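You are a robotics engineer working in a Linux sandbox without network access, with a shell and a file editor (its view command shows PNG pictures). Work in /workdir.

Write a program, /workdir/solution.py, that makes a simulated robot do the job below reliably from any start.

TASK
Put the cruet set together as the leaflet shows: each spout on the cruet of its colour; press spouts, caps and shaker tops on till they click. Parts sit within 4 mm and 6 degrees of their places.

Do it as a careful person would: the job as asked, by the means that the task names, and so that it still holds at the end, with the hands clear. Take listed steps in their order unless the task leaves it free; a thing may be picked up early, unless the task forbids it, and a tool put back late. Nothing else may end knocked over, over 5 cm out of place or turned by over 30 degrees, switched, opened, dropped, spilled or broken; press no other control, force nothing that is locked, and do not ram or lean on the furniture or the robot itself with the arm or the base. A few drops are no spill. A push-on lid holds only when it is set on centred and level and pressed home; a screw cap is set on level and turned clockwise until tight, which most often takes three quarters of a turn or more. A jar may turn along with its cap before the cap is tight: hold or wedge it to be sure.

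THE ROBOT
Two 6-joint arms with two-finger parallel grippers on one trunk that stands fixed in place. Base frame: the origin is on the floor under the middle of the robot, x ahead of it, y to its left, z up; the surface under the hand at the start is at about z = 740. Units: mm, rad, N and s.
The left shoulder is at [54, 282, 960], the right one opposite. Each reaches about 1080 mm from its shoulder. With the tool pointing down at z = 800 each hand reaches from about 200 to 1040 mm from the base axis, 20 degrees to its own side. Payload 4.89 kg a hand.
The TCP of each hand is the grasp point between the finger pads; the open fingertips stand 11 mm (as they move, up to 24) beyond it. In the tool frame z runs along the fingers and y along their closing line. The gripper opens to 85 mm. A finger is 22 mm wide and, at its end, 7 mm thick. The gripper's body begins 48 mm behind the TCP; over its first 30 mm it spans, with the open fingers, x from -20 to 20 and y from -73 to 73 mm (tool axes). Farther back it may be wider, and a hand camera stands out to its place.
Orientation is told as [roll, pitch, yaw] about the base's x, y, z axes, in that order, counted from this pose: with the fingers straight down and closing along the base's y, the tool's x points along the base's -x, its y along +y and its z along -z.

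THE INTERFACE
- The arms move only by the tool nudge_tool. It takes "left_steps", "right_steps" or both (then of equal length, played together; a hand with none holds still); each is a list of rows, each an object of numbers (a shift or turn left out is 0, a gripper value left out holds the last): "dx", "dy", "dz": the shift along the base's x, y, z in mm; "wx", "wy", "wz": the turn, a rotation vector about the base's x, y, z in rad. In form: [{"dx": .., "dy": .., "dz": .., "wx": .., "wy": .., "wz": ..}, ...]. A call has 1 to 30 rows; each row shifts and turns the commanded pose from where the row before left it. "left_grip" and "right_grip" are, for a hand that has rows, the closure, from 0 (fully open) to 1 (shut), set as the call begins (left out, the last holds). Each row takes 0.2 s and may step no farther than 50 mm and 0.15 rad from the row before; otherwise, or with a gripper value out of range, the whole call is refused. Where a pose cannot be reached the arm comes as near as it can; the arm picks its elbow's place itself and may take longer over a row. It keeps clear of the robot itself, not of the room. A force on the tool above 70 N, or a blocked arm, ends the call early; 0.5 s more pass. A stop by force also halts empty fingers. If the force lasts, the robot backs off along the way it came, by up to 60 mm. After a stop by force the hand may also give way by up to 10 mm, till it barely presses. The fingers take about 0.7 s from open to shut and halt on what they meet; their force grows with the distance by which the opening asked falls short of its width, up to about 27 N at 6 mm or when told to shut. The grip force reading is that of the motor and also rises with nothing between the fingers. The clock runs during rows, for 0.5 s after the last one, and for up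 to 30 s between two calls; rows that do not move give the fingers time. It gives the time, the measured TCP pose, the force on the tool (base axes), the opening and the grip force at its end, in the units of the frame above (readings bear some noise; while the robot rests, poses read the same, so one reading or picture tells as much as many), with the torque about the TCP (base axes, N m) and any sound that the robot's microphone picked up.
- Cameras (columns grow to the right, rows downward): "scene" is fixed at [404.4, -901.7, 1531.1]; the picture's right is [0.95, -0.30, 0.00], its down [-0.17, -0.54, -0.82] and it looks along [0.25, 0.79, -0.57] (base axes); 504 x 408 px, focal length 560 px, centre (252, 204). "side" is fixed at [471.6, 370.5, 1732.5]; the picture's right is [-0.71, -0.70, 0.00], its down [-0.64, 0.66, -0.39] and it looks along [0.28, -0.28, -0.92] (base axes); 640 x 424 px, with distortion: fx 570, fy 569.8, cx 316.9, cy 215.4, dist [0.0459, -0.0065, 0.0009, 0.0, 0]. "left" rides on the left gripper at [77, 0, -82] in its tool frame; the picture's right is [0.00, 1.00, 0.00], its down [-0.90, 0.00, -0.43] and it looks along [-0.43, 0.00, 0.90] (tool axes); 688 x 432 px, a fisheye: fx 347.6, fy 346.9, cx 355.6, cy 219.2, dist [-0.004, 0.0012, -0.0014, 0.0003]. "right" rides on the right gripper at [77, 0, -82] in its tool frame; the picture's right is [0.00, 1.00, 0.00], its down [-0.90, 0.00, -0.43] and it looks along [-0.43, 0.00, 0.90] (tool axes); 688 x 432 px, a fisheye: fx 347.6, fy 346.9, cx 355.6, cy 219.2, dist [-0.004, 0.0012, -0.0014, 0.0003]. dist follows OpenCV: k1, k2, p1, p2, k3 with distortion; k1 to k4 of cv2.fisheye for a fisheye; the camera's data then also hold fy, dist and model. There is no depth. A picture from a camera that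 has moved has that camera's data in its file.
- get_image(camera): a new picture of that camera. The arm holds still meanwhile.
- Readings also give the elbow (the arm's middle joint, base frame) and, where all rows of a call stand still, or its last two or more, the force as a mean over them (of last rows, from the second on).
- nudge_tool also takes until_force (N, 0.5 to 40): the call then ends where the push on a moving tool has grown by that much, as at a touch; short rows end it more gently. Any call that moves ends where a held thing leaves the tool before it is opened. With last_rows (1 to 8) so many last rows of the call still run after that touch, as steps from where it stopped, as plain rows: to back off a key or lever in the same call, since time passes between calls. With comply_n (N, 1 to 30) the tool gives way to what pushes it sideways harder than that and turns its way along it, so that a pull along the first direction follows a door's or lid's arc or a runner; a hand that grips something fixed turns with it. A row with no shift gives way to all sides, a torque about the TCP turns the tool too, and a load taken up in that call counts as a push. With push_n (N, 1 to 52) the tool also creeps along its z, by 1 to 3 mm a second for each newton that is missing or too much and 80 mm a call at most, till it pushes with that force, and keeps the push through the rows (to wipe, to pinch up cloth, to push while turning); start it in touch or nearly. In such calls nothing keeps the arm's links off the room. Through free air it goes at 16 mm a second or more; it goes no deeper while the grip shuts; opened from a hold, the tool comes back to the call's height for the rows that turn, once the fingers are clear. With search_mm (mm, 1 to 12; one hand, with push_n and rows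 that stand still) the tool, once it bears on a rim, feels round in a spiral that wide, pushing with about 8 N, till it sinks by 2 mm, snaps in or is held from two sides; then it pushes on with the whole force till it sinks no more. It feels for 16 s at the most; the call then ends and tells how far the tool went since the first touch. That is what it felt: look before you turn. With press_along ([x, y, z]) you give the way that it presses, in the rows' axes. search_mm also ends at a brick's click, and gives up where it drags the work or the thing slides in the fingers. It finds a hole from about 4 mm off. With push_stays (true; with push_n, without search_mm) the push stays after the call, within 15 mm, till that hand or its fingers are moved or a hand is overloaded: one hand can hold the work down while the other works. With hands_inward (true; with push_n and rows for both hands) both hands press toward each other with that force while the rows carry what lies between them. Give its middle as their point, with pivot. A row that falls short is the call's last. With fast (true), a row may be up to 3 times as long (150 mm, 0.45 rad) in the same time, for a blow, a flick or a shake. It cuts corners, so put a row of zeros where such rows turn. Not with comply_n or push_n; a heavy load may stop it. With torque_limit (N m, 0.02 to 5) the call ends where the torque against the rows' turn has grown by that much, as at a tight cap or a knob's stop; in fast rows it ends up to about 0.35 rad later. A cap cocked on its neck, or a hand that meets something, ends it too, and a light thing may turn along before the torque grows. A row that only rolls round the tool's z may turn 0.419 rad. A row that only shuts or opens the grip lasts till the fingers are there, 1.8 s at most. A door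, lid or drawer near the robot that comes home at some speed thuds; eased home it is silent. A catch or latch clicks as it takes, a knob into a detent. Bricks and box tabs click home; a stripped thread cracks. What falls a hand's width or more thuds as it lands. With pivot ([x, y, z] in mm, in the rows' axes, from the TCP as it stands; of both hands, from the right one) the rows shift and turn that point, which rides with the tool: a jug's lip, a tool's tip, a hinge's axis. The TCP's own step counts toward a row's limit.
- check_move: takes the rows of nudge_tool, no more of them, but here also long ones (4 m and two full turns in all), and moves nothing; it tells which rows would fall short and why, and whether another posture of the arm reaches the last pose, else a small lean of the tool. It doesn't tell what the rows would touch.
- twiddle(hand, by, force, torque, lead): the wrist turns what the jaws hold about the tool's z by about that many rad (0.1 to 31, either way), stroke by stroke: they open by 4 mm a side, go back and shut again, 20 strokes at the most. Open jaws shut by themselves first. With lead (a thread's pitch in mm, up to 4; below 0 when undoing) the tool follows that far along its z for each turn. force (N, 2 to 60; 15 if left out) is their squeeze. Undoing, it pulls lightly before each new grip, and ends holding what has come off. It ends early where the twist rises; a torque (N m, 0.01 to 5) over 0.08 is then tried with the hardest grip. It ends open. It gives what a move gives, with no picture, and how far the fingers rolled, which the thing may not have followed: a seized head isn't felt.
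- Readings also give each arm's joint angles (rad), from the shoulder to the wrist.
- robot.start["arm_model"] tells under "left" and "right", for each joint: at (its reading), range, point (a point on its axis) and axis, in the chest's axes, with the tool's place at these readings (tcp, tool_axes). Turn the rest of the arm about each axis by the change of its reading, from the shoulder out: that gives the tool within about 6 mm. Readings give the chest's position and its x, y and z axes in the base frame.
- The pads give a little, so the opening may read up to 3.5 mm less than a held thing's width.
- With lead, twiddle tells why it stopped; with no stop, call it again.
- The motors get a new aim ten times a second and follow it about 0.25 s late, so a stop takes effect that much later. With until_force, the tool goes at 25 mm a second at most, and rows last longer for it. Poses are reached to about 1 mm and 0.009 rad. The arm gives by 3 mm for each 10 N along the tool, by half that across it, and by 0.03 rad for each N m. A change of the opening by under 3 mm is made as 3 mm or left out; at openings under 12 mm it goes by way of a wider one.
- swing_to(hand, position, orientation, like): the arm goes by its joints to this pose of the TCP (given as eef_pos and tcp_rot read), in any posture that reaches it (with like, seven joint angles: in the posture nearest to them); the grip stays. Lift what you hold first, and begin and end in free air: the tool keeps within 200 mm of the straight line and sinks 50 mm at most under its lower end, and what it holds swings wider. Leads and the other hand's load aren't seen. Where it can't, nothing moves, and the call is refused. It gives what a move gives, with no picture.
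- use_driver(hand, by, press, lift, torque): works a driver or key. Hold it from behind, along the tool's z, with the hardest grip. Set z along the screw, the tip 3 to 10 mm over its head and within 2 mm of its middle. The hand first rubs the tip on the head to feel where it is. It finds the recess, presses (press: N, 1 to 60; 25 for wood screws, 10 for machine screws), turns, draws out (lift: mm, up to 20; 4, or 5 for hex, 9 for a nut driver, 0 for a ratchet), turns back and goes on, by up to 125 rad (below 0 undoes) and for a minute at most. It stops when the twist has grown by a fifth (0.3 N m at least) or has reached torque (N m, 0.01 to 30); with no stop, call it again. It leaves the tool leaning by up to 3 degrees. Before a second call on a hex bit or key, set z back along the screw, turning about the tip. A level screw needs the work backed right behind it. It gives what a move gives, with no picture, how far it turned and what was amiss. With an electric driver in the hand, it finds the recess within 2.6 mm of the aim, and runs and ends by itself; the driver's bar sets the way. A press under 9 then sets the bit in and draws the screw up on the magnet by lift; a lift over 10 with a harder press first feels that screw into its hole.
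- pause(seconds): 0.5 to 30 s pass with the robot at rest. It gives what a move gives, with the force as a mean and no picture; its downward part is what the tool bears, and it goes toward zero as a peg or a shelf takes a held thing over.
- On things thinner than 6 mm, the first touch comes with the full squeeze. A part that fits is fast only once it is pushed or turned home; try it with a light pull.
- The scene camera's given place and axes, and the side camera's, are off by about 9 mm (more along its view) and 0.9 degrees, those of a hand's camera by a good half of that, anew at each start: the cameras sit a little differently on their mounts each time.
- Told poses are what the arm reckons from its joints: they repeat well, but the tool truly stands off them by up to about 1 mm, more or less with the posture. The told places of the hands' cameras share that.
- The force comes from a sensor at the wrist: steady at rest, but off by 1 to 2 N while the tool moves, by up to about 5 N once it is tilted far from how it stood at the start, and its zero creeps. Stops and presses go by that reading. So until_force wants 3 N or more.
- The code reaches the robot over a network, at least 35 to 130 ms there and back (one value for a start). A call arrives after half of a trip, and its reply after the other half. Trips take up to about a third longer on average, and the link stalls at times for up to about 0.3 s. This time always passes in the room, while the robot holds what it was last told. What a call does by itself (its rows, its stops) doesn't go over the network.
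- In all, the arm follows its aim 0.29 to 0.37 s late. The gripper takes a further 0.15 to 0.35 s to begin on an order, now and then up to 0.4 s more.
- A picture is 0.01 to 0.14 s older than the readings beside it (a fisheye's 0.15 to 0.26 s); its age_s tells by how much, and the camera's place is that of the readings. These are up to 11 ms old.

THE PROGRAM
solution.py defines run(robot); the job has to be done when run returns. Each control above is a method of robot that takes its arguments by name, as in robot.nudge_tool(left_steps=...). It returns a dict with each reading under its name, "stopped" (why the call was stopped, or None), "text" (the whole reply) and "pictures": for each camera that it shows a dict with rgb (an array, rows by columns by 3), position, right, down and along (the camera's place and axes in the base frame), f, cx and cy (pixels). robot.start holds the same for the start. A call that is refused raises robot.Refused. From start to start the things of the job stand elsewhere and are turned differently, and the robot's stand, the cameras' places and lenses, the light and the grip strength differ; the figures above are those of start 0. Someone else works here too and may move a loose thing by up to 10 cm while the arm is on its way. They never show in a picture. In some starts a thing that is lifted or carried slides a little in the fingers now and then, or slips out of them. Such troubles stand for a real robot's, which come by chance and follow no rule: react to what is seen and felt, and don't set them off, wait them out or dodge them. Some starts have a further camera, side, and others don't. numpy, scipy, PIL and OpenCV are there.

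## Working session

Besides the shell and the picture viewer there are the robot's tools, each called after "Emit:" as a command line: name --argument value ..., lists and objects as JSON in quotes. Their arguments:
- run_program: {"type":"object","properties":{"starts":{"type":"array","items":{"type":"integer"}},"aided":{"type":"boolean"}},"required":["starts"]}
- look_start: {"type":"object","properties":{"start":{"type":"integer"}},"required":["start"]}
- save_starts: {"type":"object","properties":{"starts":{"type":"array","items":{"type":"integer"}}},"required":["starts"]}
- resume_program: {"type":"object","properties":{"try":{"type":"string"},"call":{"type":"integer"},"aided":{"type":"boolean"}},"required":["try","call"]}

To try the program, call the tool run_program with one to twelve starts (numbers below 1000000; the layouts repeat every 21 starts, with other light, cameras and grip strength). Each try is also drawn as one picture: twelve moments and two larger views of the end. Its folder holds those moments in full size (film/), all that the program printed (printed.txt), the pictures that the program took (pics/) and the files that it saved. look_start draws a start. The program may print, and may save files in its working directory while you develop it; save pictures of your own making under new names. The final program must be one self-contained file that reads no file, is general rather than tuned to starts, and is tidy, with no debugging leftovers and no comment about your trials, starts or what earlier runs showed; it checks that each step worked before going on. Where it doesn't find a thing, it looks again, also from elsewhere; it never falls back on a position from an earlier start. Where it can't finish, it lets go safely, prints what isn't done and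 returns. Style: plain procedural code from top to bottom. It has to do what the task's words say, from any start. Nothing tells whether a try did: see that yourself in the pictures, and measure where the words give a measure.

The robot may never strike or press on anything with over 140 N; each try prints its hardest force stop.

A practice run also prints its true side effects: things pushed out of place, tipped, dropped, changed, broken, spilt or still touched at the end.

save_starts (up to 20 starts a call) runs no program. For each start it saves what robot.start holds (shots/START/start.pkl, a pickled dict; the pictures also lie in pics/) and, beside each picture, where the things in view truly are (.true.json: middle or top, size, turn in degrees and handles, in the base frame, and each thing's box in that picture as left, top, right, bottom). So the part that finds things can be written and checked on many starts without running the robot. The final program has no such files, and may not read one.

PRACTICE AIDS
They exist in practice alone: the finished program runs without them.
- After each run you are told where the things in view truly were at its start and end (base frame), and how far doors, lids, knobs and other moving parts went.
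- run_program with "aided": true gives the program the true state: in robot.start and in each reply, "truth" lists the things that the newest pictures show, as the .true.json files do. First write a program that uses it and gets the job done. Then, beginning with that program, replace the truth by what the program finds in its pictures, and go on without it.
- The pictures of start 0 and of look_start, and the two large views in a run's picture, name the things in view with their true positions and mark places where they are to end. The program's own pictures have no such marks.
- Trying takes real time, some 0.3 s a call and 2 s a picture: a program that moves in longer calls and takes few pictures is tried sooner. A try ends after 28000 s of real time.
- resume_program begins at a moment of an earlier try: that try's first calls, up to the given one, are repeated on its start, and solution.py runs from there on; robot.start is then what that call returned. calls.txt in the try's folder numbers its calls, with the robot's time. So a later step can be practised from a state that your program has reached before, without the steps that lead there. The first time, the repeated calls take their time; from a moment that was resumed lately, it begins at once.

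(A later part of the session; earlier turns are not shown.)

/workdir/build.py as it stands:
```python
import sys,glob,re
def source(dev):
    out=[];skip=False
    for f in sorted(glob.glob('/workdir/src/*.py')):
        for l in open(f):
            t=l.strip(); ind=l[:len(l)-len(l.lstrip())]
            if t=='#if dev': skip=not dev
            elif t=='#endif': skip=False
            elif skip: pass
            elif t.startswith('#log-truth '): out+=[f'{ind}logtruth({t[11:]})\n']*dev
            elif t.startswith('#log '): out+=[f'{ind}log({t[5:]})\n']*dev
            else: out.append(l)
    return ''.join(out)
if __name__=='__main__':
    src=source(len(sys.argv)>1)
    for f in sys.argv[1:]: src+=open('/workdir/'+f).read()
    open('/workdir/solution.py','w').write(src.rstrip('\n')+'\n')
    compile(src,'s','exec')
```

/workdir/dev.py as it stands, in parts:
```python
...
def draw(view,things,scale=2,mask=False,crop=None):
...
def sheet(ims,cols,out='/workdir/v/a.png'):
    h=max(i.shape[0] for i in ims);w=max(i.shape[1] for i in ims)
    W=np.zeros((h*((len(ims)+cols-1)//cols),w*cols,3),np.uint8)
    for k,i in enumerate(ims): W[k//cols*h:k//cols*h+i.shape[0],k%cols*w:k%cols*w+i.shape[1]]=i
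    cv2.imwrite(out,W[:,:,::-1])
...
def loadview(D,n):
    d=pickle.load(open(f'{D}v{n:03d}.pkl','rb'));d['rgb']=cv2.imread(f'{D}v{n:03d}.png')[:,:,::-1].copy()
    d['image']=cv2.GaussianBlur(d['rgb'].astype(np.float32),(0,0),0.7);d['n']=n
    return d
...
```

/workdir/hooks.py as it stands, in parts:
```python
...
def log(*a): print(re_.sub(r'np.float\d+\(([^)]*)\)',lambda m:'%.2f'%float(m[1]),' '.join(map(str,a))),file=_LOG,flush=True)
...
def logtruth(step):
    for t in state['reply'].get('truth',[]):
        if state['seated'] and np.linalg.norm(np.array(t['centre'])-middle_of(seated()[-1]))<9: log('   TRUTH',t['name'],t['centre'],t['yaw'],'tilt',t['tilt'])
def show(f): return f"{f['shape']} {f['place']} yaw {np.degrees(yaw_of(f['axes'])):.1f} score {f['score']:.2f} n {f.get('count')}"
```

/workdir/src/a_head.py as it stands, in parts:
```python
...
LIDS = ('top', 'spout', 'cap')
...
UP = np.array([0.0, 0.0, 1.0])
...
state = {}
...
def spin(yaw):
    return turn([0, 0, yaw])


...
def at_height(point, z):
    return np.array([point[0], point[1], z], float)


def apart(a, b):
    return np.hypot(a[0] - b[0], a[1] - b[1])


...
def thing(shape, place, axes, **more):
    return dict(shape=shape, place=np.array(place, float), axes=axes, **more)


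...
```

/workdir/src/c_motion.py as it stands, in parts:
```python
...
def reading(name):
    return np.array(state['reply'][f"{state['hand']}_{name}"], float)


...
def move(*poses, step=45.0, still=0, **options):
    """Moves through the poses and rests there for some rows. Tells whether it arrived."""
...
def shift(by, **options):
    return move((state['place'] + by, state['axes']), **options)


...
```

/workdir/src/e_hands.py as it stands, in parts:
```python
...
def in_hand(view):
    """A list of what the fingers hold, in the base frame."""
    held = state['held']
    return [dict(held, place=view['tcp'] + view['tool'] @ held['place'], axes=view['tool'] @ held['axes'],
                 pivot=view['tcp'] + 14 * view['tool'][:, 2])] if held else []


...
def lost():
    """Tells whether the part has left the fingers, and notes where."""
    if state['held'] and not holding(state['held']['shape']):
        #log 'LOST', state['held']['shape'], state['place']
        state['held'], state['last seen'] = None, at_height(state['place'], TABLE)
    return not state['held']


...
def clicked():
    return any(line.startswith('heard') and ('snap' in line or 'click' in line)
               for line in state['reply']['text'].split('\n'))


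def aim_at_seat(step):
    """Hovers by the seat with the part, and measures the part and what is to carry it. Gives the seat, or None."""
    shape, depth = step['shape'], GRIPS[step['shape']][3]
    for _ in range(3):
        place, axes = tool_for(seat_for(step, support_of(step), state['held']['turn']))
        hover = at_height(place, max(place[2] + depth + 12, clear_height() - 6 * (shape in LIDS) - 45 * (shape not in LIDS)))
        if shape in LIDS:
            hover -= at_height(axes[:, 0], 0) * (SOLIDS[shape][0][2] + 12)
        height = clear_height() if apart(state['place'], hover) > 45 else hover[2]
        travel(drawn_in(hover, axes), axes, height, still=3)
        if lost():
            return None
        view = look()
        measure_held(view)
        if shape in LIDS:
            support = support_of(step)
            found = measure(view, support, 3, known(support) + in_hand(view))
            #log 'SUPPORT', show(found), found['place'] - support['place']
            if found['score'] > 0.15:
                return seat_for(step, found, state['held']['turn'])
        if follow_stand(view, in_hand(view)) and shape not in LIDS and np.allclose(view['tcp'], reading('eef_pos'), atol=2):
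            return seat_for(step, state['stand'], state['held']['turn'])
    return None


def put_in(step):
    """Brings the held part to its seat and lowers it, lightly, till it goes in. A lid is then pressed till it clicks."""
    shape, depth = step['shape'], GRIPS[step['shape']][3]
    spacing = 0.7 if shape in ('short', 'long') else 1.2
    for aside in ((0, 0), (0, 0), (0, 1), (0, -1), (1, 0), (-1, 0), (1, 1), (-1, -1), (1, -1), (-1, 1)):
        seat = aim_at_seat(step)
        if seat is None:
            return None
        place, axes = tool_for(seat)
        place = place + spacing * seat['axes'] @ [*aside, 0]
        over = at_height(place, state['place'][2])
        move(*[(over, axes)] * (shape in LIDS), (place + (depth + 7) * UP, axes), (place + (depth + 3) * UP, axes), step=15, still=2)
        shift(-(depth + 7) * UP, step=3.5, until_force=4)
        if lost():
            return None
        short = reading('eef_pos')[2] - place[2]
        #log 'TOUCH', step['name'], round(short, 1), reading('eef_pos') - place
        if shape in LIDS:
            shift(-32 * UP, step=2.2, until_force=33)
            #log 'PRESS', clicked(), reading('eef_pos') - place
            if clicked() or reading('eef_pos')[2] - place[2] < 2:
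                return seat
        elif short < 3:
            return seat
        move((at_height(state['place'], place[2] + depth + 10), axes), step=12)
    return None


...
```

View /workdir/v/a.png

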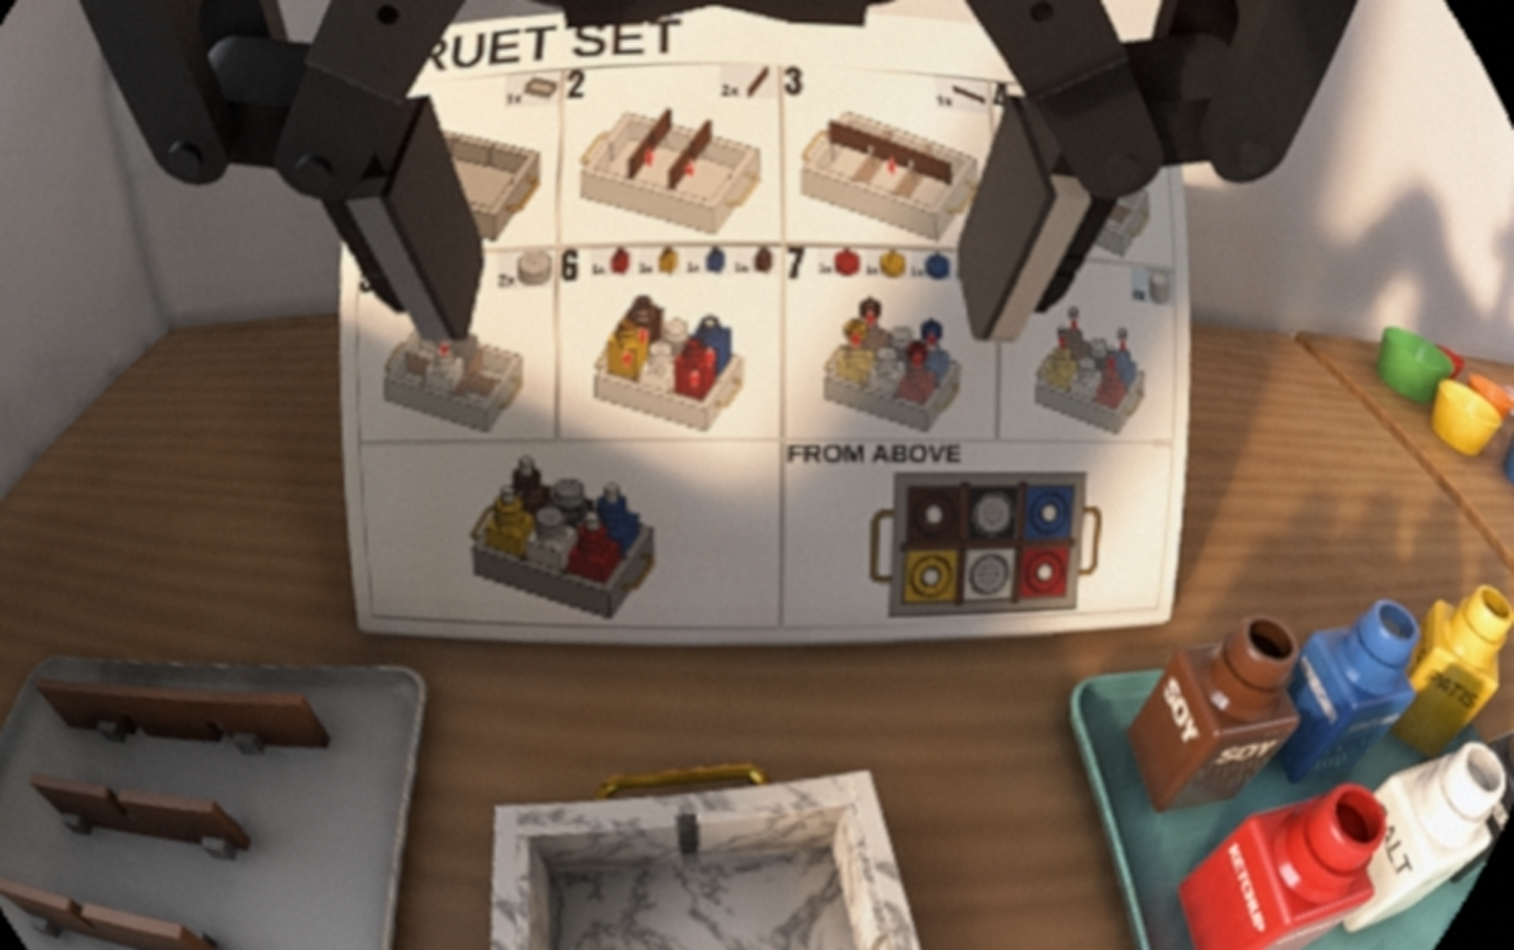

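```bash
cd /workdir && python3 - <<'EOF'
p='src/e_hands.py'; s=open(p).read()
s=s.replace('''        if shape in LIDS:
            shift(-32 * UP, step=2.2, until_force=33)
            #log 'PRESS', clicked(), reading('eef_pos') - place
            if clicked() or reading('eef_pos')[2] - place[2] < 2:
                return seat
        elif short < 3:
            return seat
''','''        if press_till_click(place) if shape in LIDS else short < 3:
            return seat
''')
s=s.replace('''def put_in(step):''','''def press_till_click(place):
    """Presses the held lid harder and harder, then eases off. place is the TCP's when the lid is home."""
    idle = reading('wrist_force')[2]
    for _ in range(12):
        push, short = reading('wrist_force')[2] - idle, reading('eef_pos')[2] - place[2]
        #log 'PRESS', round(push, 1), round(short, 1), clicked()
        if clicked() or short < -6 or push > (22 if short > 6 else 36):
            break
        shift(-(6 if push < 4 else 3) * UP, step=3)
    home = clicked()
    if state['place'][2] < reading('eef_pos')[2] - 2:
        move((at_height(state['place'], reading('eef_pos')[2] - 0.5), state['axes']))
    return home


def put_in(step):''')
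s=s.replace('''        #log 'LOST', state['held']['shape'], state['place']
''','''        #log 'LOST', state['held']['shape'], state['place']
        #log-truth None
''')
open(p,'w').write(s)
p='hooks.py'; s=open(p).read()
s=s.replace('''        if state['seated'] and''','''        if (step is None and t['tilt']>3) or state['seated'] and''')
open(p,'w').write(s)
EOF
grep -c "PICK" runs/010_start*/log.txt; grep -h "PICK" runs/010_start*/log.txt | awk '{print $2, $(NF-6), $(NF-5), $(NF-4), $(NF-3), $(NF-2), $(NF-1), $NF}' | sort | awk '{printf "%s; ", $0}' | cut -c1-3500; python3 build.py hooks.py
```

```text
runs/010_start1/log.txt:19
runs/010_start13/log.txt:19
runs/010_start6/log.txt:20
bottle 0.28 n 242 [-0.04 0.41 0. ]; bottle 0.29 n 228 [0.69 0.17 0. ]; bottle 0.30 n 227 [-0.08 0.13 0. ]; bottle 0.30 n 241 [-0.7 0.42 0. ]; bottle 0.30 n 250 [-0.35 -0.29 0. ]; bottle 0.31 n 241 [-0.58 -0.28 0. ]; bottle 0.31 n 242 [-0.41 -0.28 0. ]; bottle 0.32 n 242 [-1.34 0.35 0. ]; bottle 0.33 n 242 [-1. 0.52 0. ]; bottle 0.34 n 244 [-0.9 0.53 0. ]; bottle 0.35 n 241 [-0.06 0.11 0. ]; bottle 0.35 n 242 [-0.67 -0.3 0. ]; bottle 0.36 n 242 [0.49 0.65 0. ]; bottle 0.38 n 243 [-1.03 0.21 0. ]; bottle 0.42 n 241 [-0.24 -0.13 0. ]; bottle n 240 [ 0.2 -0.04 0. ]; bottle n 240 [ 0.66 -0.4 0. ]; bottle n 247 [ 0.1 -0.41 0. ]; cap 0.24 n 62 [-0.43 -0.66 0. ]; cap 0.24 n 62 [-0.81 -0.6 0. ]; cap 0.26 n 63 [-0.25 -1.09 0. ]; cap 0.29 n 63 [0.02 0.66 0. ]; cap 0.30 n 62 [-0.12 -1.55 0. ]; cap 0.33 n 63 [1. 0.75 0. ]; cap 0.34 n 63 [0.59 0.72 0. ]; cap 0.37 n 60 [-0.25 -1.03 0. ]; cap 0.37 n 63 [0.44 1.1 0. ]; cap n 60 [ 0.49 -1.79 0. ]; cap n 60 [ 0.53 -2. 0. ]; cap n 63 [ 0.08 -1.13 0. ]; long 0.37 n 270 [-0.32 -0.03 0. ]; long 0.53 n 243 [0.54 0.84 0. ]; long 0.55 n 174 [-0.4 0.52 0. ]; short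 0.29 n 191 [0.25 4.66 0. ]; short 0.29 n 191 [0.29 3.13 0. ]; short 0.38 n 191 [3.04 3.09 0. ]; short 0.44 n 135 [-0.3 0.61 0. ]; short 0.45 n 134 [-0.08 -0.05 0. ]; short n 174 [ 0.08 -0.07 0. ]; spout 0.01 n 128 [0.79 2.08 0. ]; spout 0.30 n 126 [0.29 0.41 0. ]; spout 0.30 n 129 [-0.3 -0.57 0. ]; spout 0.31 n 127 [0.19 0.03 0. ]; spout 0.34 n 128 [-0.16 0.5 0. ]; spout 0.35 n 117 [-0.07 0.26 0. ]; spout 0.37 n 128 [0.17 0.45 0. ]; spout 0.38 n 128 [-0.02 0.62 0. ]; spout 0.38 n 128 [-0.51 -0.3 0. ]; spout 0.40 n 112 [-0.16 -0.17 0. ]; spout 0.40 n 128 [-0.43 -0.06 0. ]; spout n 127 [ 0.09 -0.06 0. ]; spout n 128 [ 0.69 -0.64 0. ]; top 0.20 n 140 [-0.28 -0.79 0. ]; top 0.35 n 140 [-0.75 -0.73 0. ]; top 0.39 n 140 [0.41 1.01 0. ]; top 0.44 n 140 [0.52 0.95 0. ]; top n 141 [ 0.52 -1.08 0. ]; top n 143 [ 0.17 -0.81 0. ]; 
```

Emit:
run_program --starts '[21,22,23,24,25,26,28,29,30,31,32,33]' --aided true

```text
start 21: the program ran to its end; ended at 551 s after 315 calls; force stops 0; side effects: none; picture: runs/011_start21/film.png
truly, at the start (base frame, mm): marble cruet stand middle [794.0, 96.0, 763.0], turned 143.0 degrees; short divider middle [974.0, 265.0, 761.0], turned -129.0 degrees; short divider middle [1017.0, 231.0, 761.0], turned -129.0 degrees; long divider middle [1060.0, 196.0, 761.0], turned -129.0 degrees; brown soy cruet middle [726.0, -127.0, 788.0], turned -136.0 degrees; blue vinegar cruet middle [669.0, -183.0, 788.0], turned -136.0 degrees; yellow patis cruet middle [605.0, -245.0, 788.0], turned 180.0 degrees; red ketchup cruet middle [670.0, -70.0, 788.0], turned -136.0 degrees; square salt shaker middle [613.0, -126.0, 788.0], turned -136.0 degrees; square pepper shaker middle [556.0, -181.0, 788.0], turned -136.0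 degrees; brown cruet spout middle [474.0, -72.0, 760.0], turned -27.0 degrees; white spout cap middle [936.0, 391.0, 752.0], turned -129.0 degrees; blue cruet spout middle [602.0, 10.0, 760.0], turned -136.0 degrees; white spout cap middle [905.0, 352.0, 752.0], turned -129.0 degrees; yellow cruet spout middle [491.0, -139.0, 760.0], turned 55.0 degrees; white spout cap middle [874.0, 313.0, 752.0], turned -129.0 degrees
truly, at the end (base frame, mm): marble cruet stand middle [794.0, 96.0, 763.0], turned 143.0 degrees; short divider middle [817.0, 79.0, 769.0], turned -127.0 degrees; short divider middle [772.0, 114.0, 769.0], turned -127.0 degrees; long divider middle [795.0, 97.0, 769.0], turned 143.0 degrees; brown soy cruet middle [821.0, 41.0, 796.0], turned -128.0 degrees; blue vinegar cruet middle [733.0, 107.0, 796.0], turned -128.0 degrees; yellow patis cruet middle [856.0, 85.0, 796.0], turned -127.0 degrees; red ketchup cruet middle [767.0, 152.0, 796.0], turned -126.0 degrees; square salt shaker middle [811.0, 119.0, 796.0], turned -128.0 degrees; square pepper shaker middle [777.0, 75.0, 796.0], turned -127.0 degrees; brown cruet spout middle [821.0, 41.0, 844.0], turned -5.0 degrees; white spout cap middle [856.0, 85.0, 858.0], turned -149.0 degrees; blue cruet spout middle [733.0, 107.0, 844.0], turned -128.0 degrees; white spout cap middle [733.0, 107.0, 858.0], turned -141.0 degrees; yellow cruet spout middle [856.0, 85.0, 844.0], turned 40.0 degrees; white spout cap middle [767.0, 152.0, 858.0], turned -148.0 degrees

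start 22: the program ran to its end; ended at 151 s after 92 calls; force stops 0; side effects: cruet cross1 is still touched; picture: runs/011_start22/film.png
truly, at the start (base frame, mm): marble cruet stand middle [443.0, 574.0, 763.0], turned -137.0 degrees; short divider middle [475.0, 875.0, 761.0], turned -97.0 degrees; short divider middle [530.0, 868.0, 761.0], turned -97.0 degrees; long divider middle [584.0, 861.0, 761.0], turned -97.0 degrees; brown soy cruet middle [511.0, 378.0, 788.0], turned -85.0 degrees; blue vinegar cruet middle [535.0, 311.0, 788.0], turned 102.0 degrees; yellow patis cruet middle [539.0, 211.0, 788.0], turned 121.0 degrees; red ketchup cruet middle [432.0, 371.0, 788.0], turned -85.0 degrees; square salt shaker middle [439.0, 291.0, 788.0], turned -85.0 degrees; square pepper shaker middle [409.0, 214.0, 788.0], turned 123.0 degrees; brown cruet spout middle [337.0, 252.0, 760.0], turned -85.0 degrees; white spout cap middle [378.0, 964.0, 752.0], turned -97.0 degrees; blue cruet spout middle [326.0, 368.0, 760.0], turned -85.0 degrees; white spout cap middle [371.0, 914.0, 752.0], turned -97.0 degrees; yellow cruet spout middle [342.0, 195.0, 760.0], turned -85.0 degrees; white spout cap middle [365.0, 865.0, 752.0], turned -97.0 degrees
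truly, at the end (base frame, mm): marble cruet stand middle [443.0, 574.0, 763.0], turned -137.0 degrees; short divider middle [422.0, 556.0, 769.0], turned -47.0 degrees; short divider middle [457.0, 587.0, 955.0], turned -139.0 degrees; long divider middle [584.0, 861.0, 761.0], turned -98.0 degrees; brown soy cruet middle [511.0, 378.0, 788.0], turned -85.0 degrees; blue vinegar cruet middle [535.0, 311.0, 788.0], turned 102.0 degrees; yellow patis cruet middle [539.0, 211.0, 788.0], turned 121.0 degrees; red ketchup cruet middle [432.0, 371.0, 788.0], turned -85.0 degrees; square salt shaker middle [439.0, 291.0, 788.0], turned -85.0 degrees; square pepper shaker middle [409.0, 214.0, 788.0], turned 123.0 degrees; brown cruet spout middle [337.0, 252.0, 760.0], turned -85.0 degrees; white spout cap middle [378.0, 964.0, 752.0], turned -98.0 degrees; blue cruet spout middle [326.0, 368.0, 760.0], turned -85.0 degrees; white spout cap middle [371.0, 914.0, 752.0], turned -98.0 degrees; yellow cruet spout middle [342.0, 195.0, 760.0], turned -85.0 degrees; white spout cap middle [365.0, 865.0, 752.0], turned -98.0 degrees
Not done from here on: short divider 2

start 23: the program ran to its end; ended at 357 s after 218 calls; force stops 0; side effects: cruet salt is still touched; cruet top0 is still touched; picture: runs/011_start23/film.png
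truly, at the start (base frame, mm): marble cruet stand middle [713.0, 14.0, 763.0], turned 169.0 degrees; short divider middle [989.0, 215.0, 761.0], turned -134.0 degrees; short divider middle [1029.0, 177.0, 761.0], turned -134.0 degrees; long divider middle [1069.0, 139.0, 761.0], turned -134.0 degrees; brown soy cruet middle [676.0, -229.0, 788.0], turned -132.0 degrees; blue vinegar cruet middle [622.0, -289.0, 788.0], turned -132.0 degrees; yellow patis cruet middle [584.0, -341.0, 788.0], turned 51.0 degrees; red ketchup cruet middle [617.0, -176.0, 788.0], turned -132.0 degrees; square salt shaker middle [563.0, -235.0, 788.0], turned -132.0 degrees; square pepper shaker middle [509.0, -294.0, 788.0], turned -132.0 degrees; brown cruet spout middle [466.0, -185.0, 760.0], turned -132.0 degrees; white spout cap middle [963.0, 344.0, 752.0], turned -134.0 degrees; blue cruet spout middle [544.0, -100.0, 760.0], turned -132.0 degrees; white spout cap middle [929.0, 308.0, 752.0], turned -134.0 degrees; yellow cruet spout middle [406.0, -224.0, 760.0], turned -14.0 degrees; white spout cap middle [894.0, 271.0, 752.0], turned -134.0 degrees
truly, at the end (base frame, mm): marble cruet stand middle [713.0, 14.0, 763.0], turned 169.0 degrees; short divider middle [741.0, 9.0, 769.0], turned -101.0 degrees; short divider middle [685.0, 20.0, 769.0], turned -101.0 degrees; long divider middle [713.0, 14.0, 769.0], turned -11.0 degrees; brown soy cruet middle [676.0, -229.0, 788.0], turned -132.0 degrees; blue vinegar cruet middle [622.0, -289.0, 788.0], turned -132.0 degrees; yellow patis cruet middle [584.0, -341.0, 788.0], turned 51.0 degrees; red ketchup cruet middle [617.0, -176.0, 788.0], turned -132.0 degrees; square salt shaker middle [727.0, 8.0, 942.0], turned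 -155.0 degrees; square pepper shaker middle [707.0, -15.0, 796.0], turned -101.0 degrees; brown cruet spout middle [466.0, -185.0, 760.0], turned -132.0 degrees; white spout cap middle [964.0, 342.0, 752.0], turned -134.0 degrees; blue cruet spout middle [544.0, -100.0, 760.0], turned -132.0 degrees; white spout cap middle [929.0, 307.0, 752.0], turned -134.0 degrees; yellow cruet spout middle [406.0, -224.0, 760.0], turned -14.0 degrees; white spout cap middle [894.0, 271.0, 752.0], turned -134.0 degrees
Not done from here on: white shaker top

start 24: the program ran to its end; ended at 122 s after 80 calls; force stops 0; side effects: cruet cross0 is still touched; picture: runs/011_start24/film.png
truly, at the start (base frame, mm): marble cruet stand middle [448.0, 520.0, 763.0], turned -92.0 degrees; short divider middle [461.0, 810.0, 761.0], turned -101.0 degrees; short divider middle [515.0, 799.0, 761.0], turned -101.0 degrees; long divider middle [569.0, 789.0, 761.0], turned -101.0 degrees; brown soy cruet middle [532.0, 332.0, 788.0], turned -88.0 degrees; blue vinegar cruet middle [535.0, 252.0, 788.0], turned -88.0 degrees; yellow patis cruet middle [539.0, 172.0, 788.0], turned -88.0 degrees; red ketchup cruet middle [452.0, 329.0, 788.0], turned -88.0 degrees; square salt shaker middle [467.0, 245.0, 788.0], turned 89.0 degrees; square pepper shaker middle [459.0, 169.0, 788.0], turned -88.0 degrees; brown cruet spout middle [352.0, 215.0, 760.0], turned -88.0 degrees; white spout cap middle [368.0, 903.0, 752.0], turned -101.0 degrees; blue cruet spout middle [347.0, 331.0, 760.0], turned -88.0 degrees; white spout cap middle [359.0, 854.0, 752.0], turned -101.0 degrees; yellow cruet spout middle [397.0, 167.0, 760.0], turned -173.0 degrees; white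 spout cap middle [350.0, 805.0, 752.0], turned -101.0 degrees
truly, at the end (base frame, mm): marble cruet stand middle [448.0, 520.0, 763.0], turned -92.0 degrees; short divider middle [459.0, 527.0, 956.0], turned -146.0 degrees; short divider middle [515.0, 799.0, 761.0], turned -101.0 degrees; long divider middle [569.0, 789.0, 761.0], turned -101.0 degrees; brown soy cruet middle [532.0, 332.0, 788.0], turned -88.0 degrees; blue vinegar cruet middle [535.0, 252.0, 788.0], turned -88.0 degrees; yellow patis cruet middle [539.0, 172.0, 788.0], turned -88.0 degrees; red ketchup cruet middle [452.0, 329.0, 788.0], turned -88.0 degrees; square salt shaker middle [467.0, 245.0, 788.0], turned 89.0 degrees; square pepper shaker middle [459.0, 169.0, 788.0], turned -88.0 degrees; brown cruet spout middle [352.0, 215.0, 760.0], turned -88.0 degrees; white spout cap middle [368.0, 903.0, 752.0], turned -101.0 degrees; blue cruet spout middle [347.0, 331.0, 760.0], turned -88.0 degrees; white spout cap middle [359.0, 854.0, 752.0], turned -101.0 degrees; yellow cruet spout middle [397.0, 167.0, 760.0], turned -173.0 degrees; white spout cap middle [350.0, 805.0, 752.0], turned -101.0 degrees
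Not done from here on: short divider 1

start 25: the program ran to its end; ended at 496 s after 285 calls; force stops 0; side effects: none; picture: runs/011_start25/film.png
truly, at the start (base frame, mm): marble cruet stand middle [430.0, 514.0, 763.0], turned -46.0 degrees; short divider middle [456.0, 825.0, 761.0], turned -78.0 degrees; short divider middle [510.0, 836.0, 761.0], turned -78.0 degrees; long divider middle [563.0, 847.0, 761.0], turned -78.0 degrees; brown soy cruet middle [540.0, 315.0, 788.0], turned -88.0 degrees; blue vinegar cruet middle [535.0, 221.0, 788.0], turned 165.0 degrees; yellow patis cruet middle [547.0, 156.0, 788.0], turned -88.0 degrees; red ketchup cruet middle [460.0, 312.0, 788.0], turned -88.0 degrees; square salt shaker middle [463.0, 232.0, 788.0], turned -88.0 degrees; square pepper shaker middle [467.0, 152.0, 788.0], turned -88.0 degrees; brown cruet spout middle [381.0, 204.0, 760.0], turned 86.0 degrees; white spout cap middle [335.0, 875.0, 752.0], turned -78.0 degrees; blue cruet spout middle [355.0, 315.0, 760.0], turned -88.0 degrees; white spout cap middle [345.0, 827.0, 752.0], turned -78.0 degrees; yellow cruet spout middle [362.0, 141.0, 760.0], turned -88.0 degrees; white spout cap middle [355.0, 778.0, 752.0], turned -78.0 degrees
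truly, at the end (base frame, mm): marble cruet stand middle [430.0, 514.0, 763.0], turned -46.0 degrees; short divider middle [449.0, 494.0, 769.0], turned -137.0 degrees; short divider middle [411.0, 533.0, 769.0], turned -136.0 degrees; long divider middle [430.0, 514.0, 769.0], turned -46.0 degrees; brown soy cruet middle [449.0, 454.0, 796.0], turned -44.0 degrees; blue vinegar cruet middle [372.0, 534.0, 796.0], turned -136.0 degrees; yellow patis cruet middle [489.0, 491.0, 796.0], turned -45.0 degrees; red ketchup cruet middle [413.0, 573.0, 796.0], turned -44.0 degrees; square salt shaker middle [451.0, 533.0, 796.0], turned -45.0 degrees; square pepper shaker middle [411.0, 494.0, 796.0], turned -46.0 degrees; brown cruet spout middle [449.0, 454.0, 844.0], turned 133.0 degrees; white spout cap middle [413.0, 573.0, 858.0], turned -108.0 degrees; blue cruet spout middle [372.0, 534.0, 844.0], turned -58.0 degrees; white spout cap middle [489.0, 491.0, 858.0], turned -131.0 degrees; yellow cruet spout middle [489.0, 491.0, 844.0], turned -27.0 degrees; white spout cap middle [372.0, 534.0, 858.0], turned -108.0 degrees

start 26: the program ran to its end; ended at 511 s after 297 calls; force stops 0; side effects: none; picture: runs/011_start26/film.png
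truly, at the start (base frame, mm): marble cruet stand middle [839.0, 172.0, 763.0], turned 164.0 degrees; short divider middle [1020.0, 394.0, 761.0], turned -133.0 degrees; short divider middle [1060.0, 357.0, 761.0], turned -133.0 degrees; long divider middle [1101.0, 320.0, 761.0], turned -133.0 degrees; brown soy cruet middle [739.0, -9.0, 788.0], turned -135.0 degrees; blue vinegar cruet middle [682.0, -65.0, 788.0], turned -135.0 degrees; yellow patis cruet middle [625.0, -121.0, 788.0], turned -135.0 degrees; red ketchup cruet middle [682.0, 48.0, 788.0], turned -135.0 degrees; square salt shaker middle [620.0, -17.0, 788.0], turned 51.0 degrees; square pepper shaker middle [569.0, -65.0, 788.0], turned -135.0 degrees; brown cruet spout middle [465.0, 28.0, 760.0], turned 128.0 degrees; white spout cap middle [992.0, 523.0, 752.0], turned -133.0 degrees; blue cruet spout middle [613.0, 127.0, 760.0], turned -135.0 degrees; white spout cap middle [958.0, 486.0, 752.0], turned -133.0 degrees; yellow cruet spout middle [516.0, -27.0, 760.0], turned 120.0 degrees; white spout cap middle [924.0, 449.0, 752.0], turned -133.0 degrees
truly, at the end (base frame, mm): marble cruet stand middle [839.0, 172.0, 763.0], turned 164.0 degrees; short divider middle [866.0, 164.0, 769.0], turned -106.0 degrees; short divider middle [812.0, 180.0, 769.0], turned -106.0 degrees; long divider middle [839.0, 172.0, 769.0], turned -16.0 degrees; brown soy cruet middle [885.0, 129.0, 796.0], turned -106.0 degrees; blue vinegar cruet middle [778.0, 160.0, 796.0], turned -107.0 degrees; yellow patis cruet middle [901.0, 184.0, 796.0], turned -106.0 degrees; red ketchup cruet middle [793.0, 213.0, 796.0], turned -105.0 degrees; square salt shaker middle [845.0, 198.0, 796.0], turned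 74.0 degrees; square pepper shaker middle [831.0, 146.0, 796.0], turned -106.0 degrees; brown cruet spout middle [885.0, 129.0, 844.0], turned 143.0 degrees; white spout cap middle [793.0, 213.0, 858.0], turned -162.0 degrees; blue cruet spout middle [778.0, 160.0, 844.0], turned -122.0 degrees; white spout cap middle [901.0, 184.0, 858.0], turned -148.0 degrees; yellow cruet spout middle [901.0, 184.0, 844.0], turned 149.0 degrees; white spout cap middle [778.0, 160.0, 858.0], turned -149.0 degrees

start 28: the program ran to its end; ended at 136 s after 88 calls; force stops 0; side effects: cruet cross0 is still touched; picture: runs/011_start28/film.png
truly, at the start (base frame, mm): marble cruet stand middle [805.0, 136.0, 763.0], turned -151.0 degrees; short divider middle [1010.0, 379.0, 761.0], turned -125.0 degrees; short divider middle [1055.0, 348.0, 761.0], turned -125.0 degrees; long divider middle [1100.0, 316.0, 761.0], turned -125.0 degrees; brown soy cruet middle [700.0, -39.0, 788.0], turned -133.0 degrees; blue vinegar cruet middle [645.0, -97.0, 788.0], turned -133.0 degrees; yellow patis cruet middle [590.0, -156.0, 788.0], turned -133.0 degrees; red ketchup cruet middle [642.0, 16.0, 788.0], turned -133.0 degrees; square salt shaker middle [587.0, -42.0, 788.0], turned -133.0 degrees; square pepper shaker middle [532.0, -101.0, 788.0], turned -133.0 degrees; brown cruet spout middle [491.0, 8.0, 760.0], turned -133.0 degrees; white spout cap middle [964.0, 502.0, 752.0], turned -125.0 degrees; blue cruet spout middle [570.0, 93.0, 760.0], turned -133.0 degrees; white spout cap middle [936.0, 462.0, 752.0], turned -125.0 degrees; yellow cruet spout middle [472.0, -80.0, 760.0], turned 58.0 degrees; white spout cap middle [907.0, 421.0, 752.0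], turned -125.0 degrees
truly, at the end (base frame, mm): marble cruet stand middle [805.0, 136.0, 763.0], turned -151.0 degrees; short divider middle [820.0, 131.0, 956.0], turned 169.0 degrees; short divider middle [986.0, 395.0, 761.0], turned -125.0 degrees; long divider middle [1031.0, 363.0, 761.0], turned -125.0 degrees; brown soy cruet middle [700.0, -39.0, 788.0], turned -133.0 degrees; blue vinegar cruet middle [645.0, -97.0, 788.0], turned -133.0 degrees; yellow patis cruet middle [590.0, -156.0, 788.0], turned -133.0 degrees; red ketchup cruet middle [642.0, 16.0, 788.0], turned -133.0 degrees; square salt shaker middle [587.0, -42.0, 788.0], turned -133.0 degrees; square pepper shaker middle [532.0, -101.0, 788.0], turned -133.0 degrees; brown cruet spout middle [491.0, 8.0, 760.0], turned -133.0 degrees; white spout cap middle [896.0, 550.0, 752.0], turned -125.0 degrees; blue cruet spout middle [570.0, 93.0, 760.0], turned -133.0 degrees; white spout cap middle [867.0, 509.0, 752.0], turned -125.0 degrees; yellow cruet spout middle [472.0, -80.0, 760.0], turned 58.0 degrees; white spout cap middle [839.0, 468.0, 752.0], turned -126.0 degrees
Not done from here on: short divider 1

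start 29: the program ran to its end; ended at 149 s after 87 calls; force stops 0; side effects: cruet cross0 is still touched; picture: runs/011_start29/film.png
truly, at the start (base frame, mm): marble cruet stand middle [800.0, 58.0, 763.0], turned 121.0 degrees; short divider middle [1013.0, 295.0, 761.0], turned -140.0 degrees; short divider middle [1048.0, 252.0, 761.0], turned -140.0 degrees; long divider middle [1083.0, 210.0, 761.0], turned -140.0 degrees; brown soy cruet middle [705.0, -112.0, 788.0], turned -130.0 degrees; blue vinegar cruet middle [653.0, -173.0, 788.0], turned -130.0 degrees; yellow patis cruet middle [601.0, -234.0, 788.0], turned -130.0 degrees; red ketchup cruet middle [644.0, -60.0, 788.0], turned -130.0 degrees; square salt shaker middle [592.0, -121.0, 788.0], turned -130.0 degrees; square pepper shaker middle [540.0, -182.0, 788.0], turned -130.0 degrees; brown cruet spout middle [494.0, -75.0, 760.0], turned -130.0 degrees; white spout cap middle [1002.0, 426.0, 752.0], turned -140.0 degrees; blue cruet spout middle [569.0, 13.0, 760.0], turned -130.0 degrees; white spout cap middle [963.0, 394.0, 752.0], turned -140.0 degrees; yellow cruet spout middle [456.0, -119.0, 760.0], turned -130.0 degrees; white spout cap middle [925.0, 362.0, 752.0], turned -140.0 degrees
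truly, at the end (base frame, mm): marble cruet stand middle [800.0, 58.0, 763.0], turned 121.0 degrees; short divider middle [806.0, 58.0, 956.0], turned -17.0 degrees; short divider middle [1007.0, 303.0, 761.0], turned -140.0 degrees; long divider middle [1042.0, 261.0, 761.0], turned -140.0 degrees; brown soy cruet middle [705.0, -112.0, 788.0], turned -130.0 degrees; blue vinegar cruet middle [653.0, -173.0, 788.0], turned -130.0 degrees; yellow patis cruet middle [601.0, -234.0, 788.0], turned -130.0 degrees; red ketchup cruet middle [644.0, -60.0, 788.0], turned -130.0 degrees; square salt shaker middle [592.0, -121.0, 788.0], turned -130.0 degrees; square pepper shaker middle [540.0, -182.0, 788.0], turned -130.0 degrees; brown cruet spout middle [494.0, -75.0, 760.0], turned -130.0 degrees; white spout cap middle [959.0, 477.0, 752.0], turned -140.0 degrees; blue cruet spout middle [569.0, 13.0, 760.0], turned -130.0 degrees; white spout cap middle [921.0, 445.0, 752.0], turned -140.0 degrees; yellow cruet spout middle [456.0, -119.0, 760.0], turned -130.0 degrees; white spout cap middle [882.0, 412.0, 752.0], turned -140.0 degrees
Not done from here on: short divider 1

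start 30: the program ran to its end; ended at 557 s after 321 calls; force stops 0; side effects: none; picture: runs/011_start30/film.png
truly, at the start (base frame, mm): marble cruet stand middle [824.0, -20.0, 763.0], turned -64.0 degrees; short divider middle [1023.0, 247.0, 761.0], turned -138.0 degrees; short divider middle [1060.0, 206.0, 761.0], turned -138.0 degrees; long divider middle [1097.0, 165.0, 761.0], turned -138.0 degrees; brown soy cruet middle [692.0, -171.0, 788.0], turned -131.0 degrees; blue vinegar cruet middle [639.0, -232.0, 788.0], turned -131.0 degrees; yellow patis cruet middle [587.0, -292.0, 788.0], turned -131.0 degrees; red ketchup cruet middle [631.0, -119.0, 788.0], turned -131.0 degrees; square salt shaker middle [579.0, -179.0, 788.0], turned -131.0 degrees; square pepper shaker middle [526.0, -240.0, 788.0], turned -131.0 degrees; brown cruet spout middle [480.0, -133.0, 760.0], turned -131.0 degrees; white spout cap middle [1006.0, 377.0, 752.0], turned -138.0 degrees; blue cruet spout middle [556.0, -45.0, 760.0], turned -131.0 degrees; white spout cap middle [969.0, 344.0, 752.0], turned -138.0 degrees; yellow cruet spout middle [426.0, -180.0, 760.0], turned -36.0 degrees; white spout cap middle [932.0, 310.0, 752.0], turned -138.0 degrees
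truly, at the end (base frame, mm): marble cruet stand middle [824.0, -20.0, 763.0], turned -64.0 degrees; short divider middle [836.0, -45.0, 769.0], turned -154.0 degrees; short divider middle [812.0, 5.0, 769.0], turned -154.0 degrees; long divider middle [823.0, -20.0, 769.0], turned 115.0 degrees; brown soy cruet middle [823.0, -82.0, 796.0], turned -155.0 degrees; blue vinegar cruet middle [775.0, 19.0, 796.0], turned -64.0 degrees; yellow patis cruet middle [873.0, -59.0, 796.0], turned -154.0 degrees; red ketchup cruet middle [825.0, 43.0, 796.0], turned -66.0 degrees; square salt shaker middle [847.0, -7.0, 796.0], turned -65.0 degrees; square pepper shaker middle [799.0, -32.0, 796.0], turned -154.0 degrees; brown cruet spout middle [823.0, -82.0, 844.0], turned -93.0 degrees; white spout cap middle [825.0, 43.0, 858.0], turned -157.0 degrees; blue cruet spout middle [775.0, 19.0, 844.0], turned -107.0 degrees; white spout cap middle [873.0, -59.0, 858.0], turned -157.0 degrees; yellow cruet spout middle [873.0, -59.0, 844.0], turned -6.0 degrees; white spout cap middle [775.0, 19.0, 858.0], turned -157.0 degrees

start 31: the program ran to its end; ended at 164 s after 98 calls; force stops 0; side effects: cruet cross1 is still touched; picture: runs/011_start31/film.png
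truly, at the start (base frame, mm): marble cruet stand middle [733.0, 73.0, 763.0], turned -152.0 degrees; short divider middle [991.0, 239.0, 761.0], turned -136.0 degrees; short divider middle [1029.0, 199.0, 761.0], turned -136.0 degrees; long divider middle [1068.0, 160.0, 761.0], turned -136.0 degrees; brown soy cruet middle [663.0, -151.0, 788.0], turned -136.0 degrees; blue vinegar cruet middle [606.0, -207.0, 788.0], turned -136.0 degrees; yellow patis cruet middle [549.0, -263.0, 788.0], turned -136.0 degrees; red ketchup cruet middle [607.0, -94.0, 788.0], turned -136.0 degrees; square salt shaker middle [572.0, -152.0, 788.0], turned 144.0 degrees; square pepper shaker middle [493.0, -206.0, 788.0], turned -136.0 degrees; brown cruet spout middle [456.0, -95.0, 760.0], turned -136.0 degrees; white spout cap middle [970.0, 369.0, 752.0], turned -136.0 degrees; blue cruet spout middle [539.0, -14.0, 760.0], turned -136.0 degrees; white spout cap middle [934.0, 334.0, 752.0], turned -136.0 degrees; yellow cruet spout middle [395.0, -130.0, 760.0], turned -134.0 degrees; white spout cap middle [898.0, 299.0, 752.0], turned -136.0 degrees
truly, at the end (base frame, mm): marble cruet stand middle [733.0, 73.0, 763.0], turned -152.0 degrees; short divider middle [708.0, 61.0, 769.0], turned 118.0 degrees; short divider middle [749.0, 68.0, 955.0], turned -17.0 degrees; long divider middle [1010.0, 219.0, 761.0], turned -136.0 degrees; brown soy cruet middle [663.0, -151.0, 788.0], turned -136.0 degrees; blue vinegar cruet middle [606.0, -207.0, 788.0], turned -136.0 degrees; yellow patis cruet middle [549.0, -263.0, 788.0], turned -136.0 degrees; red ketchup cruet middle [607.0, -94.0, 788.0], turned -136.0 degrees; square salt shaker middle [572.0, -152.0, 788.0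], turned 144.0 degrees; square pepper shaker middle [493.0, -206.0, 788.0], turned -136.0 degrees; brown cruet spout middle [456.0, -95.0, 760.0], turned -136.0 degrees; white spout cap middle [913.0, 428.0, 752.0], turned -136.0 degrees; blue cruet spout middle [539.0, -14.0, 760.0], turned -136.0 degrees; white spout cap middle [877.0, 394.0, 752.0], turned -136.0 degrees; yellow cruet spout middle [395.0, -130.0, 760.0], turned -134.0 degrees; white spout cap middle [840.0, 359.0, 752.0], turned -136.0 degrees
Not done from here on: short divider 2

start 32: the program ran to its end; ended at 389 s after 251 calls; force stops 0; side effects: cruet top0 is still touched; picture: runs/011_start32/film.png
truly, at the start (base frame, mm): marble cruet stand middle [778.0, 175.0, 763.0], turned -30.0 degrees; short divider middle [1034.0, 376.0, 761.0], turned -133.0 degrees; short divider middle [1074.0, 339.0, 761.0], turned -133.0 degrees; long divider middle [1115.0, 301.0, 761.0], turned -133.0 degrees; brown soy cruet middle [731.0, -47.0, 788.0], turned -128.0 degrees; blue vinegar cruet middle [663.0, -101.0, 788.0], turned 42.0 degrees; yellow patis cruet middle [633.0, -174.0, 788.0], turned -128.0 degrees; red ketchup cruet middle [668.0, 2.0, 788.0], turned -128.0 degrees; square salt shaker middle [594.0, -47.0, 788.0], turned 14.0 degrees; square pepper shaker middle [570.0, -124.0, 788.0], turned -128.0 degrees; brown cruet spout middle [518.0, -20.0, 760.0], turned -128.0 degrees; white spout cap middle [1005.0, 504.0, 752.0], turned -133.0 degrees; blue cruet spout middle [590.0, 72.0, 760.0], turned -128.0 degrees; white spout cap middle [971.0, 467.0, 752.0], turned -133.0 degrees; yellow cruet spout middle [497.0, -101.0, 760.0], turned -2.0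 degrees; white spout cap middle [937.0, 431.0, 752.0], turned -133.0 degrees
truly, at the end (base frame, mm): marble cruet stand middle [778.0, 175.0, 763.0], turned -30.0 degrees; short divider middle [803.0, 161.0, 769.0], turned -120.0 degrees; short divider middle [753.0, 189.0, 769.0], turned -120.0 degrees; long divider middle [778.0, 175.0, 769.0], turned 150.0 degrees; brown soy cruet middle [731.0, -47.0, 788.0], turned -128.0 degrees; blue vinegar cruet middle [663.0, -101.0, 788.0], turned 42.0 degrees; yellow patis cruet middle [633.0, -174.0, 788.0], turned -128.0 degrees; red ketchup cruet middle [668.0, 2.0, 788.0], turned -128.0 degrees; square salt shaker middle [792.0, 198.0, 796.0], turned 61.0 degrees; square pepper shaker middle [762.0, 151.0, 796.0], turned -118.0 degrees; brown cruet spout middle [518.0, -20.0, 760.0], turned -128.0 degrees; white spout cap middle [1005.0, 503.0, 752.0], turned -133.0 degrees; blue cruet spout middle [590.0, 72.0, 760.0], turned -128.0 degrees; white spout cap middle [970.0, 466.0, 752.0], turned -133.0 degrees; yellow cruet spout middle [497.0, -101.0, 760.0], turned -2.0 degrees; white spout cap middle [936.0, 430.0, 752.0], turned -133.0 degrees
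Not done from here on: white shaker top

start 33: the program ran to its end; ended at 137 s after 86 calls; force stops 0; side effects: cruet cross0 is still touched; picture: runs/011_start33/film.png
truly, at the start (base frame, mm): marble cruet stand middle [764.0, 96.0, 763.0], turned -139.0 degrees; short divider middle [997.0, 276.0, 761.0], turned -137.0 degrees; short divider middle [1034.0, 236.0, 761.0], turned -137.0 degrees; long divider middle [1071.0, 195.0, 761.0], turned -137.0 degrees; brown soy cruet middle [718.0, -127.0, 788.0], turned -136.0 degrees; blue vinegar cruet middle [660.0, -162.0, 788.0], turned 138.0 degrees; yellow patis cruet middle [603.0, -238.0, 788.0], turned -136.0 degrees; red ketchup cruet middle [663.0, -69.0, 788.0], turned -136.0 degrees; square salt shaker middle [605.0, -125.0, 788.0], turned -136.0 degrees; square pepper shaker middle [489.0, -135.0, 788.0], turned 138.0 degrees; brown cruet spout middle [512.0, -69.0, 760.0], turned -136.0 degrees; white spout cap middle [979.0, 406.0, 752.0], turned -137.0 degrees; blue cruet spout middle [596.0, 11.0, 760.0], turned -136.0 degrees; white spout cap middle [942.0, 373.0, 752.0], turned -137.0 degrees; yellow cruet spout middle [442.0, -86.0, 760.0], turned -80.0 degrees; white spout cap middle [905.0, 339.0, 752.0], turned -137.0 degrees
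truly, at the end (base frame, mm): marble cruet stand middle [764.0, 96.0, 763.0], turned -139.0 degrees; short divider middle [777.0, 93.0, 957.0], turned 165.0 degrees; short divider middle [991.0, 283.0, 761.0], turned -138.0 degrees; long divider middle [1028.0, 242.0, 761.0], turned -138.0 degrees; brown soy cruet middle [718.0, -127.0, 788.0], turned -136.0 degrees; blue vinegar cruet middle [660.0, -162.0, 788.0], turned 138.0 degrees; yellow patis cruet middle [603.0, -238.0, 788.0], turned -136.0 degrees; red ketchup cruet middle [663.0, -69.0, 788.0], turned -136.0 degrees; square salt shaker middle [605.0, -125.0, 788.0], turned -136.0 degrees; square pepper shaker middle [489.0, -135.0, 788.0], turned 138.0 degrees; brown cruet spout middle [512.0, -69.0, 760.0], turned -136.0 degrees; white spout cap middle [937.0, 454.0, 752.0], turned -138.0 degrees; blue cruet spout middle [596.0, 11.0, 760.0], turned -136.0 degrees; white spout cap middle [900.0, 420.0, 752.0], turned -138.0 degrees; yellow cruet spout middle [442.0, -86.0, 760.0], turned -80.0 degrees; white spout cap middle [863.0, 386.0, 752.0], turned -138.0 degrees
Not done from here on: short divider 1
```

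```bash
cd /workdir
cat > digest.py <<'EOF'
import sys,re
# digest.py run start "step name" : compact log of one step
L=open(f'/workdir/runs/{sys.argv[1]}_start{sys.argv[2]}/log.txt').read().split('\n')
on=False;n=0;lim=int(sys.argv[4]) if len(sys.argv)>4 else 60
calls=len(sys.argv)>5
for l in L:
    if l.startswith('====='): on=l[6:]==sys.argv[3]
    if on and (calls or not l.startswith('  #') or 'VIEW' in l or 'heard' in l or ('stopped' in l and 'TOUCH' not in l)):
        l=re.sub(r'\s+',' ',l).replace('[ ','[').replace(' ]',']').replace('stand stand','stand')
        l=re.sub(r'^ #(\d+) VIEW (\d+)',r'v\2#\1',l)
        if not calls: l=re.sub(r'^(stand|SUPPORT \w+|PICK \w+) \[.*?\]',r'\1',l)
        print(l,end=' ' if l.startswith('v') else '\n'); n+=1
        if n>lim: break
EOF
python3 digest.py 011 24 "short divider 1" 22; for a in "22 2" "28 1" "29 1" "31 2" "33 1"; do set -- $a; echo "== $1"; python3 digest.py 011 $1 "short divider $2" 11 | grep -v -E "PLAN|====|^stand"; done
```

```text
===== short divider 1
PLAN short divider 1 16 (0.52, {'yaw': 0.00, 'pitch': 0, 'along': 0, 'turn': 3.14, 'room': 7.73})
v12#25 PICK short yaw 79.2 score 0.34 n 139 [1.02 4.56 0.]
v13#30 HELD 0.27 n 79 [0.02 0.21 0.] free 0.39 [2.95 0.23 1.43] -5.7
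stand yaw 87.9 score 0.45 n 564 [0.06 -0.01 0.]
TOUCH short divider 1 25.2 [0.13 0.59 25.19]
v14#35 HELD 0.33 n 79 [0. 0.02 -0.] free 0.39 [1.55 0.02 4.72] 7.8
stand yaw 87.8 score 0.45 n 561 [0.19 0.07 0.]
TOUCH short divider 1 14.1 [-0.34 -0.36 14.09]
v15#40 HELD 0.33 n 79 [0.15 -0. -0.] free 0.43 [-1.02 -0. -0.22] -6.4
stand yaw 87.8 score 0.47 n 561 [-0.3 -0.01 0.]
TOUCH short divider 1 20.6 [-1.09 -0.09 20.62]
v16#45 HELD 0.42 n 60 [-0.06 0. 0.] free 0.44 [-0.1 -0.01 1.48] 0.4
stand yaw 87.8 score 0.53 n 414 [0.49 0.16 0.]
TOUCH short divider 1 24.8 [-0.09 0.14 24.81]
v17#50 HELD 0.41 n 60 [0.12 -0.02 -0.] free 0.43 [-0.63 -0.13 5.76] 0.3
stand yaw 87.8 score 0.54 n 413 [-0.17 -0.25 0.]
== 22
v15#37 PICK short yaw 81.8 score 0.39 n 136 [-0.22 0.88 0.]
v16#42 HELD 0.46 n 78 [0.23 0.5 0.] free 0.46 [-0.27 0.52 3.73] 0.6
TOUCH short divider 2 34.1 [0.9 0.23 34.1]
v17#47 HELD 0.42 n 86 [0.1 0.06 -0.] free 0.42 [0.1 0.06 -0.] 0.0
TOUCH short divider 2 32.1 [-0.21 0.14 32.1]
== 28
v13#33 PICK short yaw 54.6 score 0.31 n 136 [1.57 0.18 0.]
v14#38 HELD 0.35 n 85 [0.13 -0.05 0.] free 0.46 [3.43 -0.1 4.82] -7.0
TOUCH short divider 1 35.5 [0.15 -0.76 35.55]
v15#43 HELD 0.26 n 82 [0.93 0.08 -0.] free 0.47 [8.46 0.13 -2.33] 3.4
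TOUCH short divider 1 34.3 [0.08 0.42 34.33]
== 29
v12#32 PICK short yaw 40.3 score 0.35 n 131 [2.22 2.66 0.]
v13#37 HELD 0.33 n 77 [-0.26 -0.36 0.] free 0.48 [-8.38 -0.31 5.4] -6.5
TOUCH short divider 1 20.4 [-0.53 -0.45 20.45]
v14#42 HELD 0.43 n 70 [0.03 0.05 -0.] free 0.45 [-6.7 -0.16 5.46] -3.3
TOUCH short divider 1 19.7 [-0.07 -0.32 19.66]
== 31
v15#43 PICK short yaw 44.4 score 0.44 n 131 [0.91 -1.84 0.]
v16#48 HELD 0.37 n 79 [-0.14 0.38 -0.] free 0.51 [-5.19 0.45 5.34] -9.4
TOUCH short divider 2 17.9 [-0.02 0.06 17.86]
v17#53 HELD 0.45 n 77 [-0.13 0.17 -0.] free 0.47 [4.04 -0.05 -4.19] 6.9
TOUCH short divider 2 17.3 [0.17 -0.01 17.32]
== 33
v12#31 PICK short yaw 42.1 score 0.33 n 135 [2.62 2.63 0.]
v13#36 HELD 0.28 n 80 [-0.09 0.38 0.] free 0.41 [1.76 0.16 3.39] -6.7
TOUCH short divider 1 22.1 [-0.21 0.23 22.12]
v14#41 HELD 0.42 n 68 [0.29 0.06 -0.] free 0.47 [2.57 0.19 -1.23] 3.8
TOUCH short divider 1 17.2 [0.56 0.08 17.16]
```

```bash
cd /workdir && cat > /tmp/t3.py <<'EOF'
import sys,re; sys.path.insert(0,'/workdir')
from dev import *
ims=[]
for k,a,b in ((24,12,13),(33,12,13),(22,15,16)):
    D=f'/workdir/runs/011_start{k}/'
    v=loadview(D,a); T=[t for t in v['truth'] if t['name']=='short divider']; t=min(T,key=lambda t:apart(t['centre'],v['tcp']))
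    it=thing('short',[*t['centre'][:2],744],spin(np.radians(t['yaw'])))
    im=draw(v,[it],2); ims.append(im[:,510:910])
    v=loadview(D,b); state.update(v['state']); im=draw(v,in_hand(v),2); ims.append(im[:,510:910])
ims=[i[:,75:325] for i in ims]
sheet(ims,6)
EOF
python3 /tmp/t3.py
```

```text
(no output)
```

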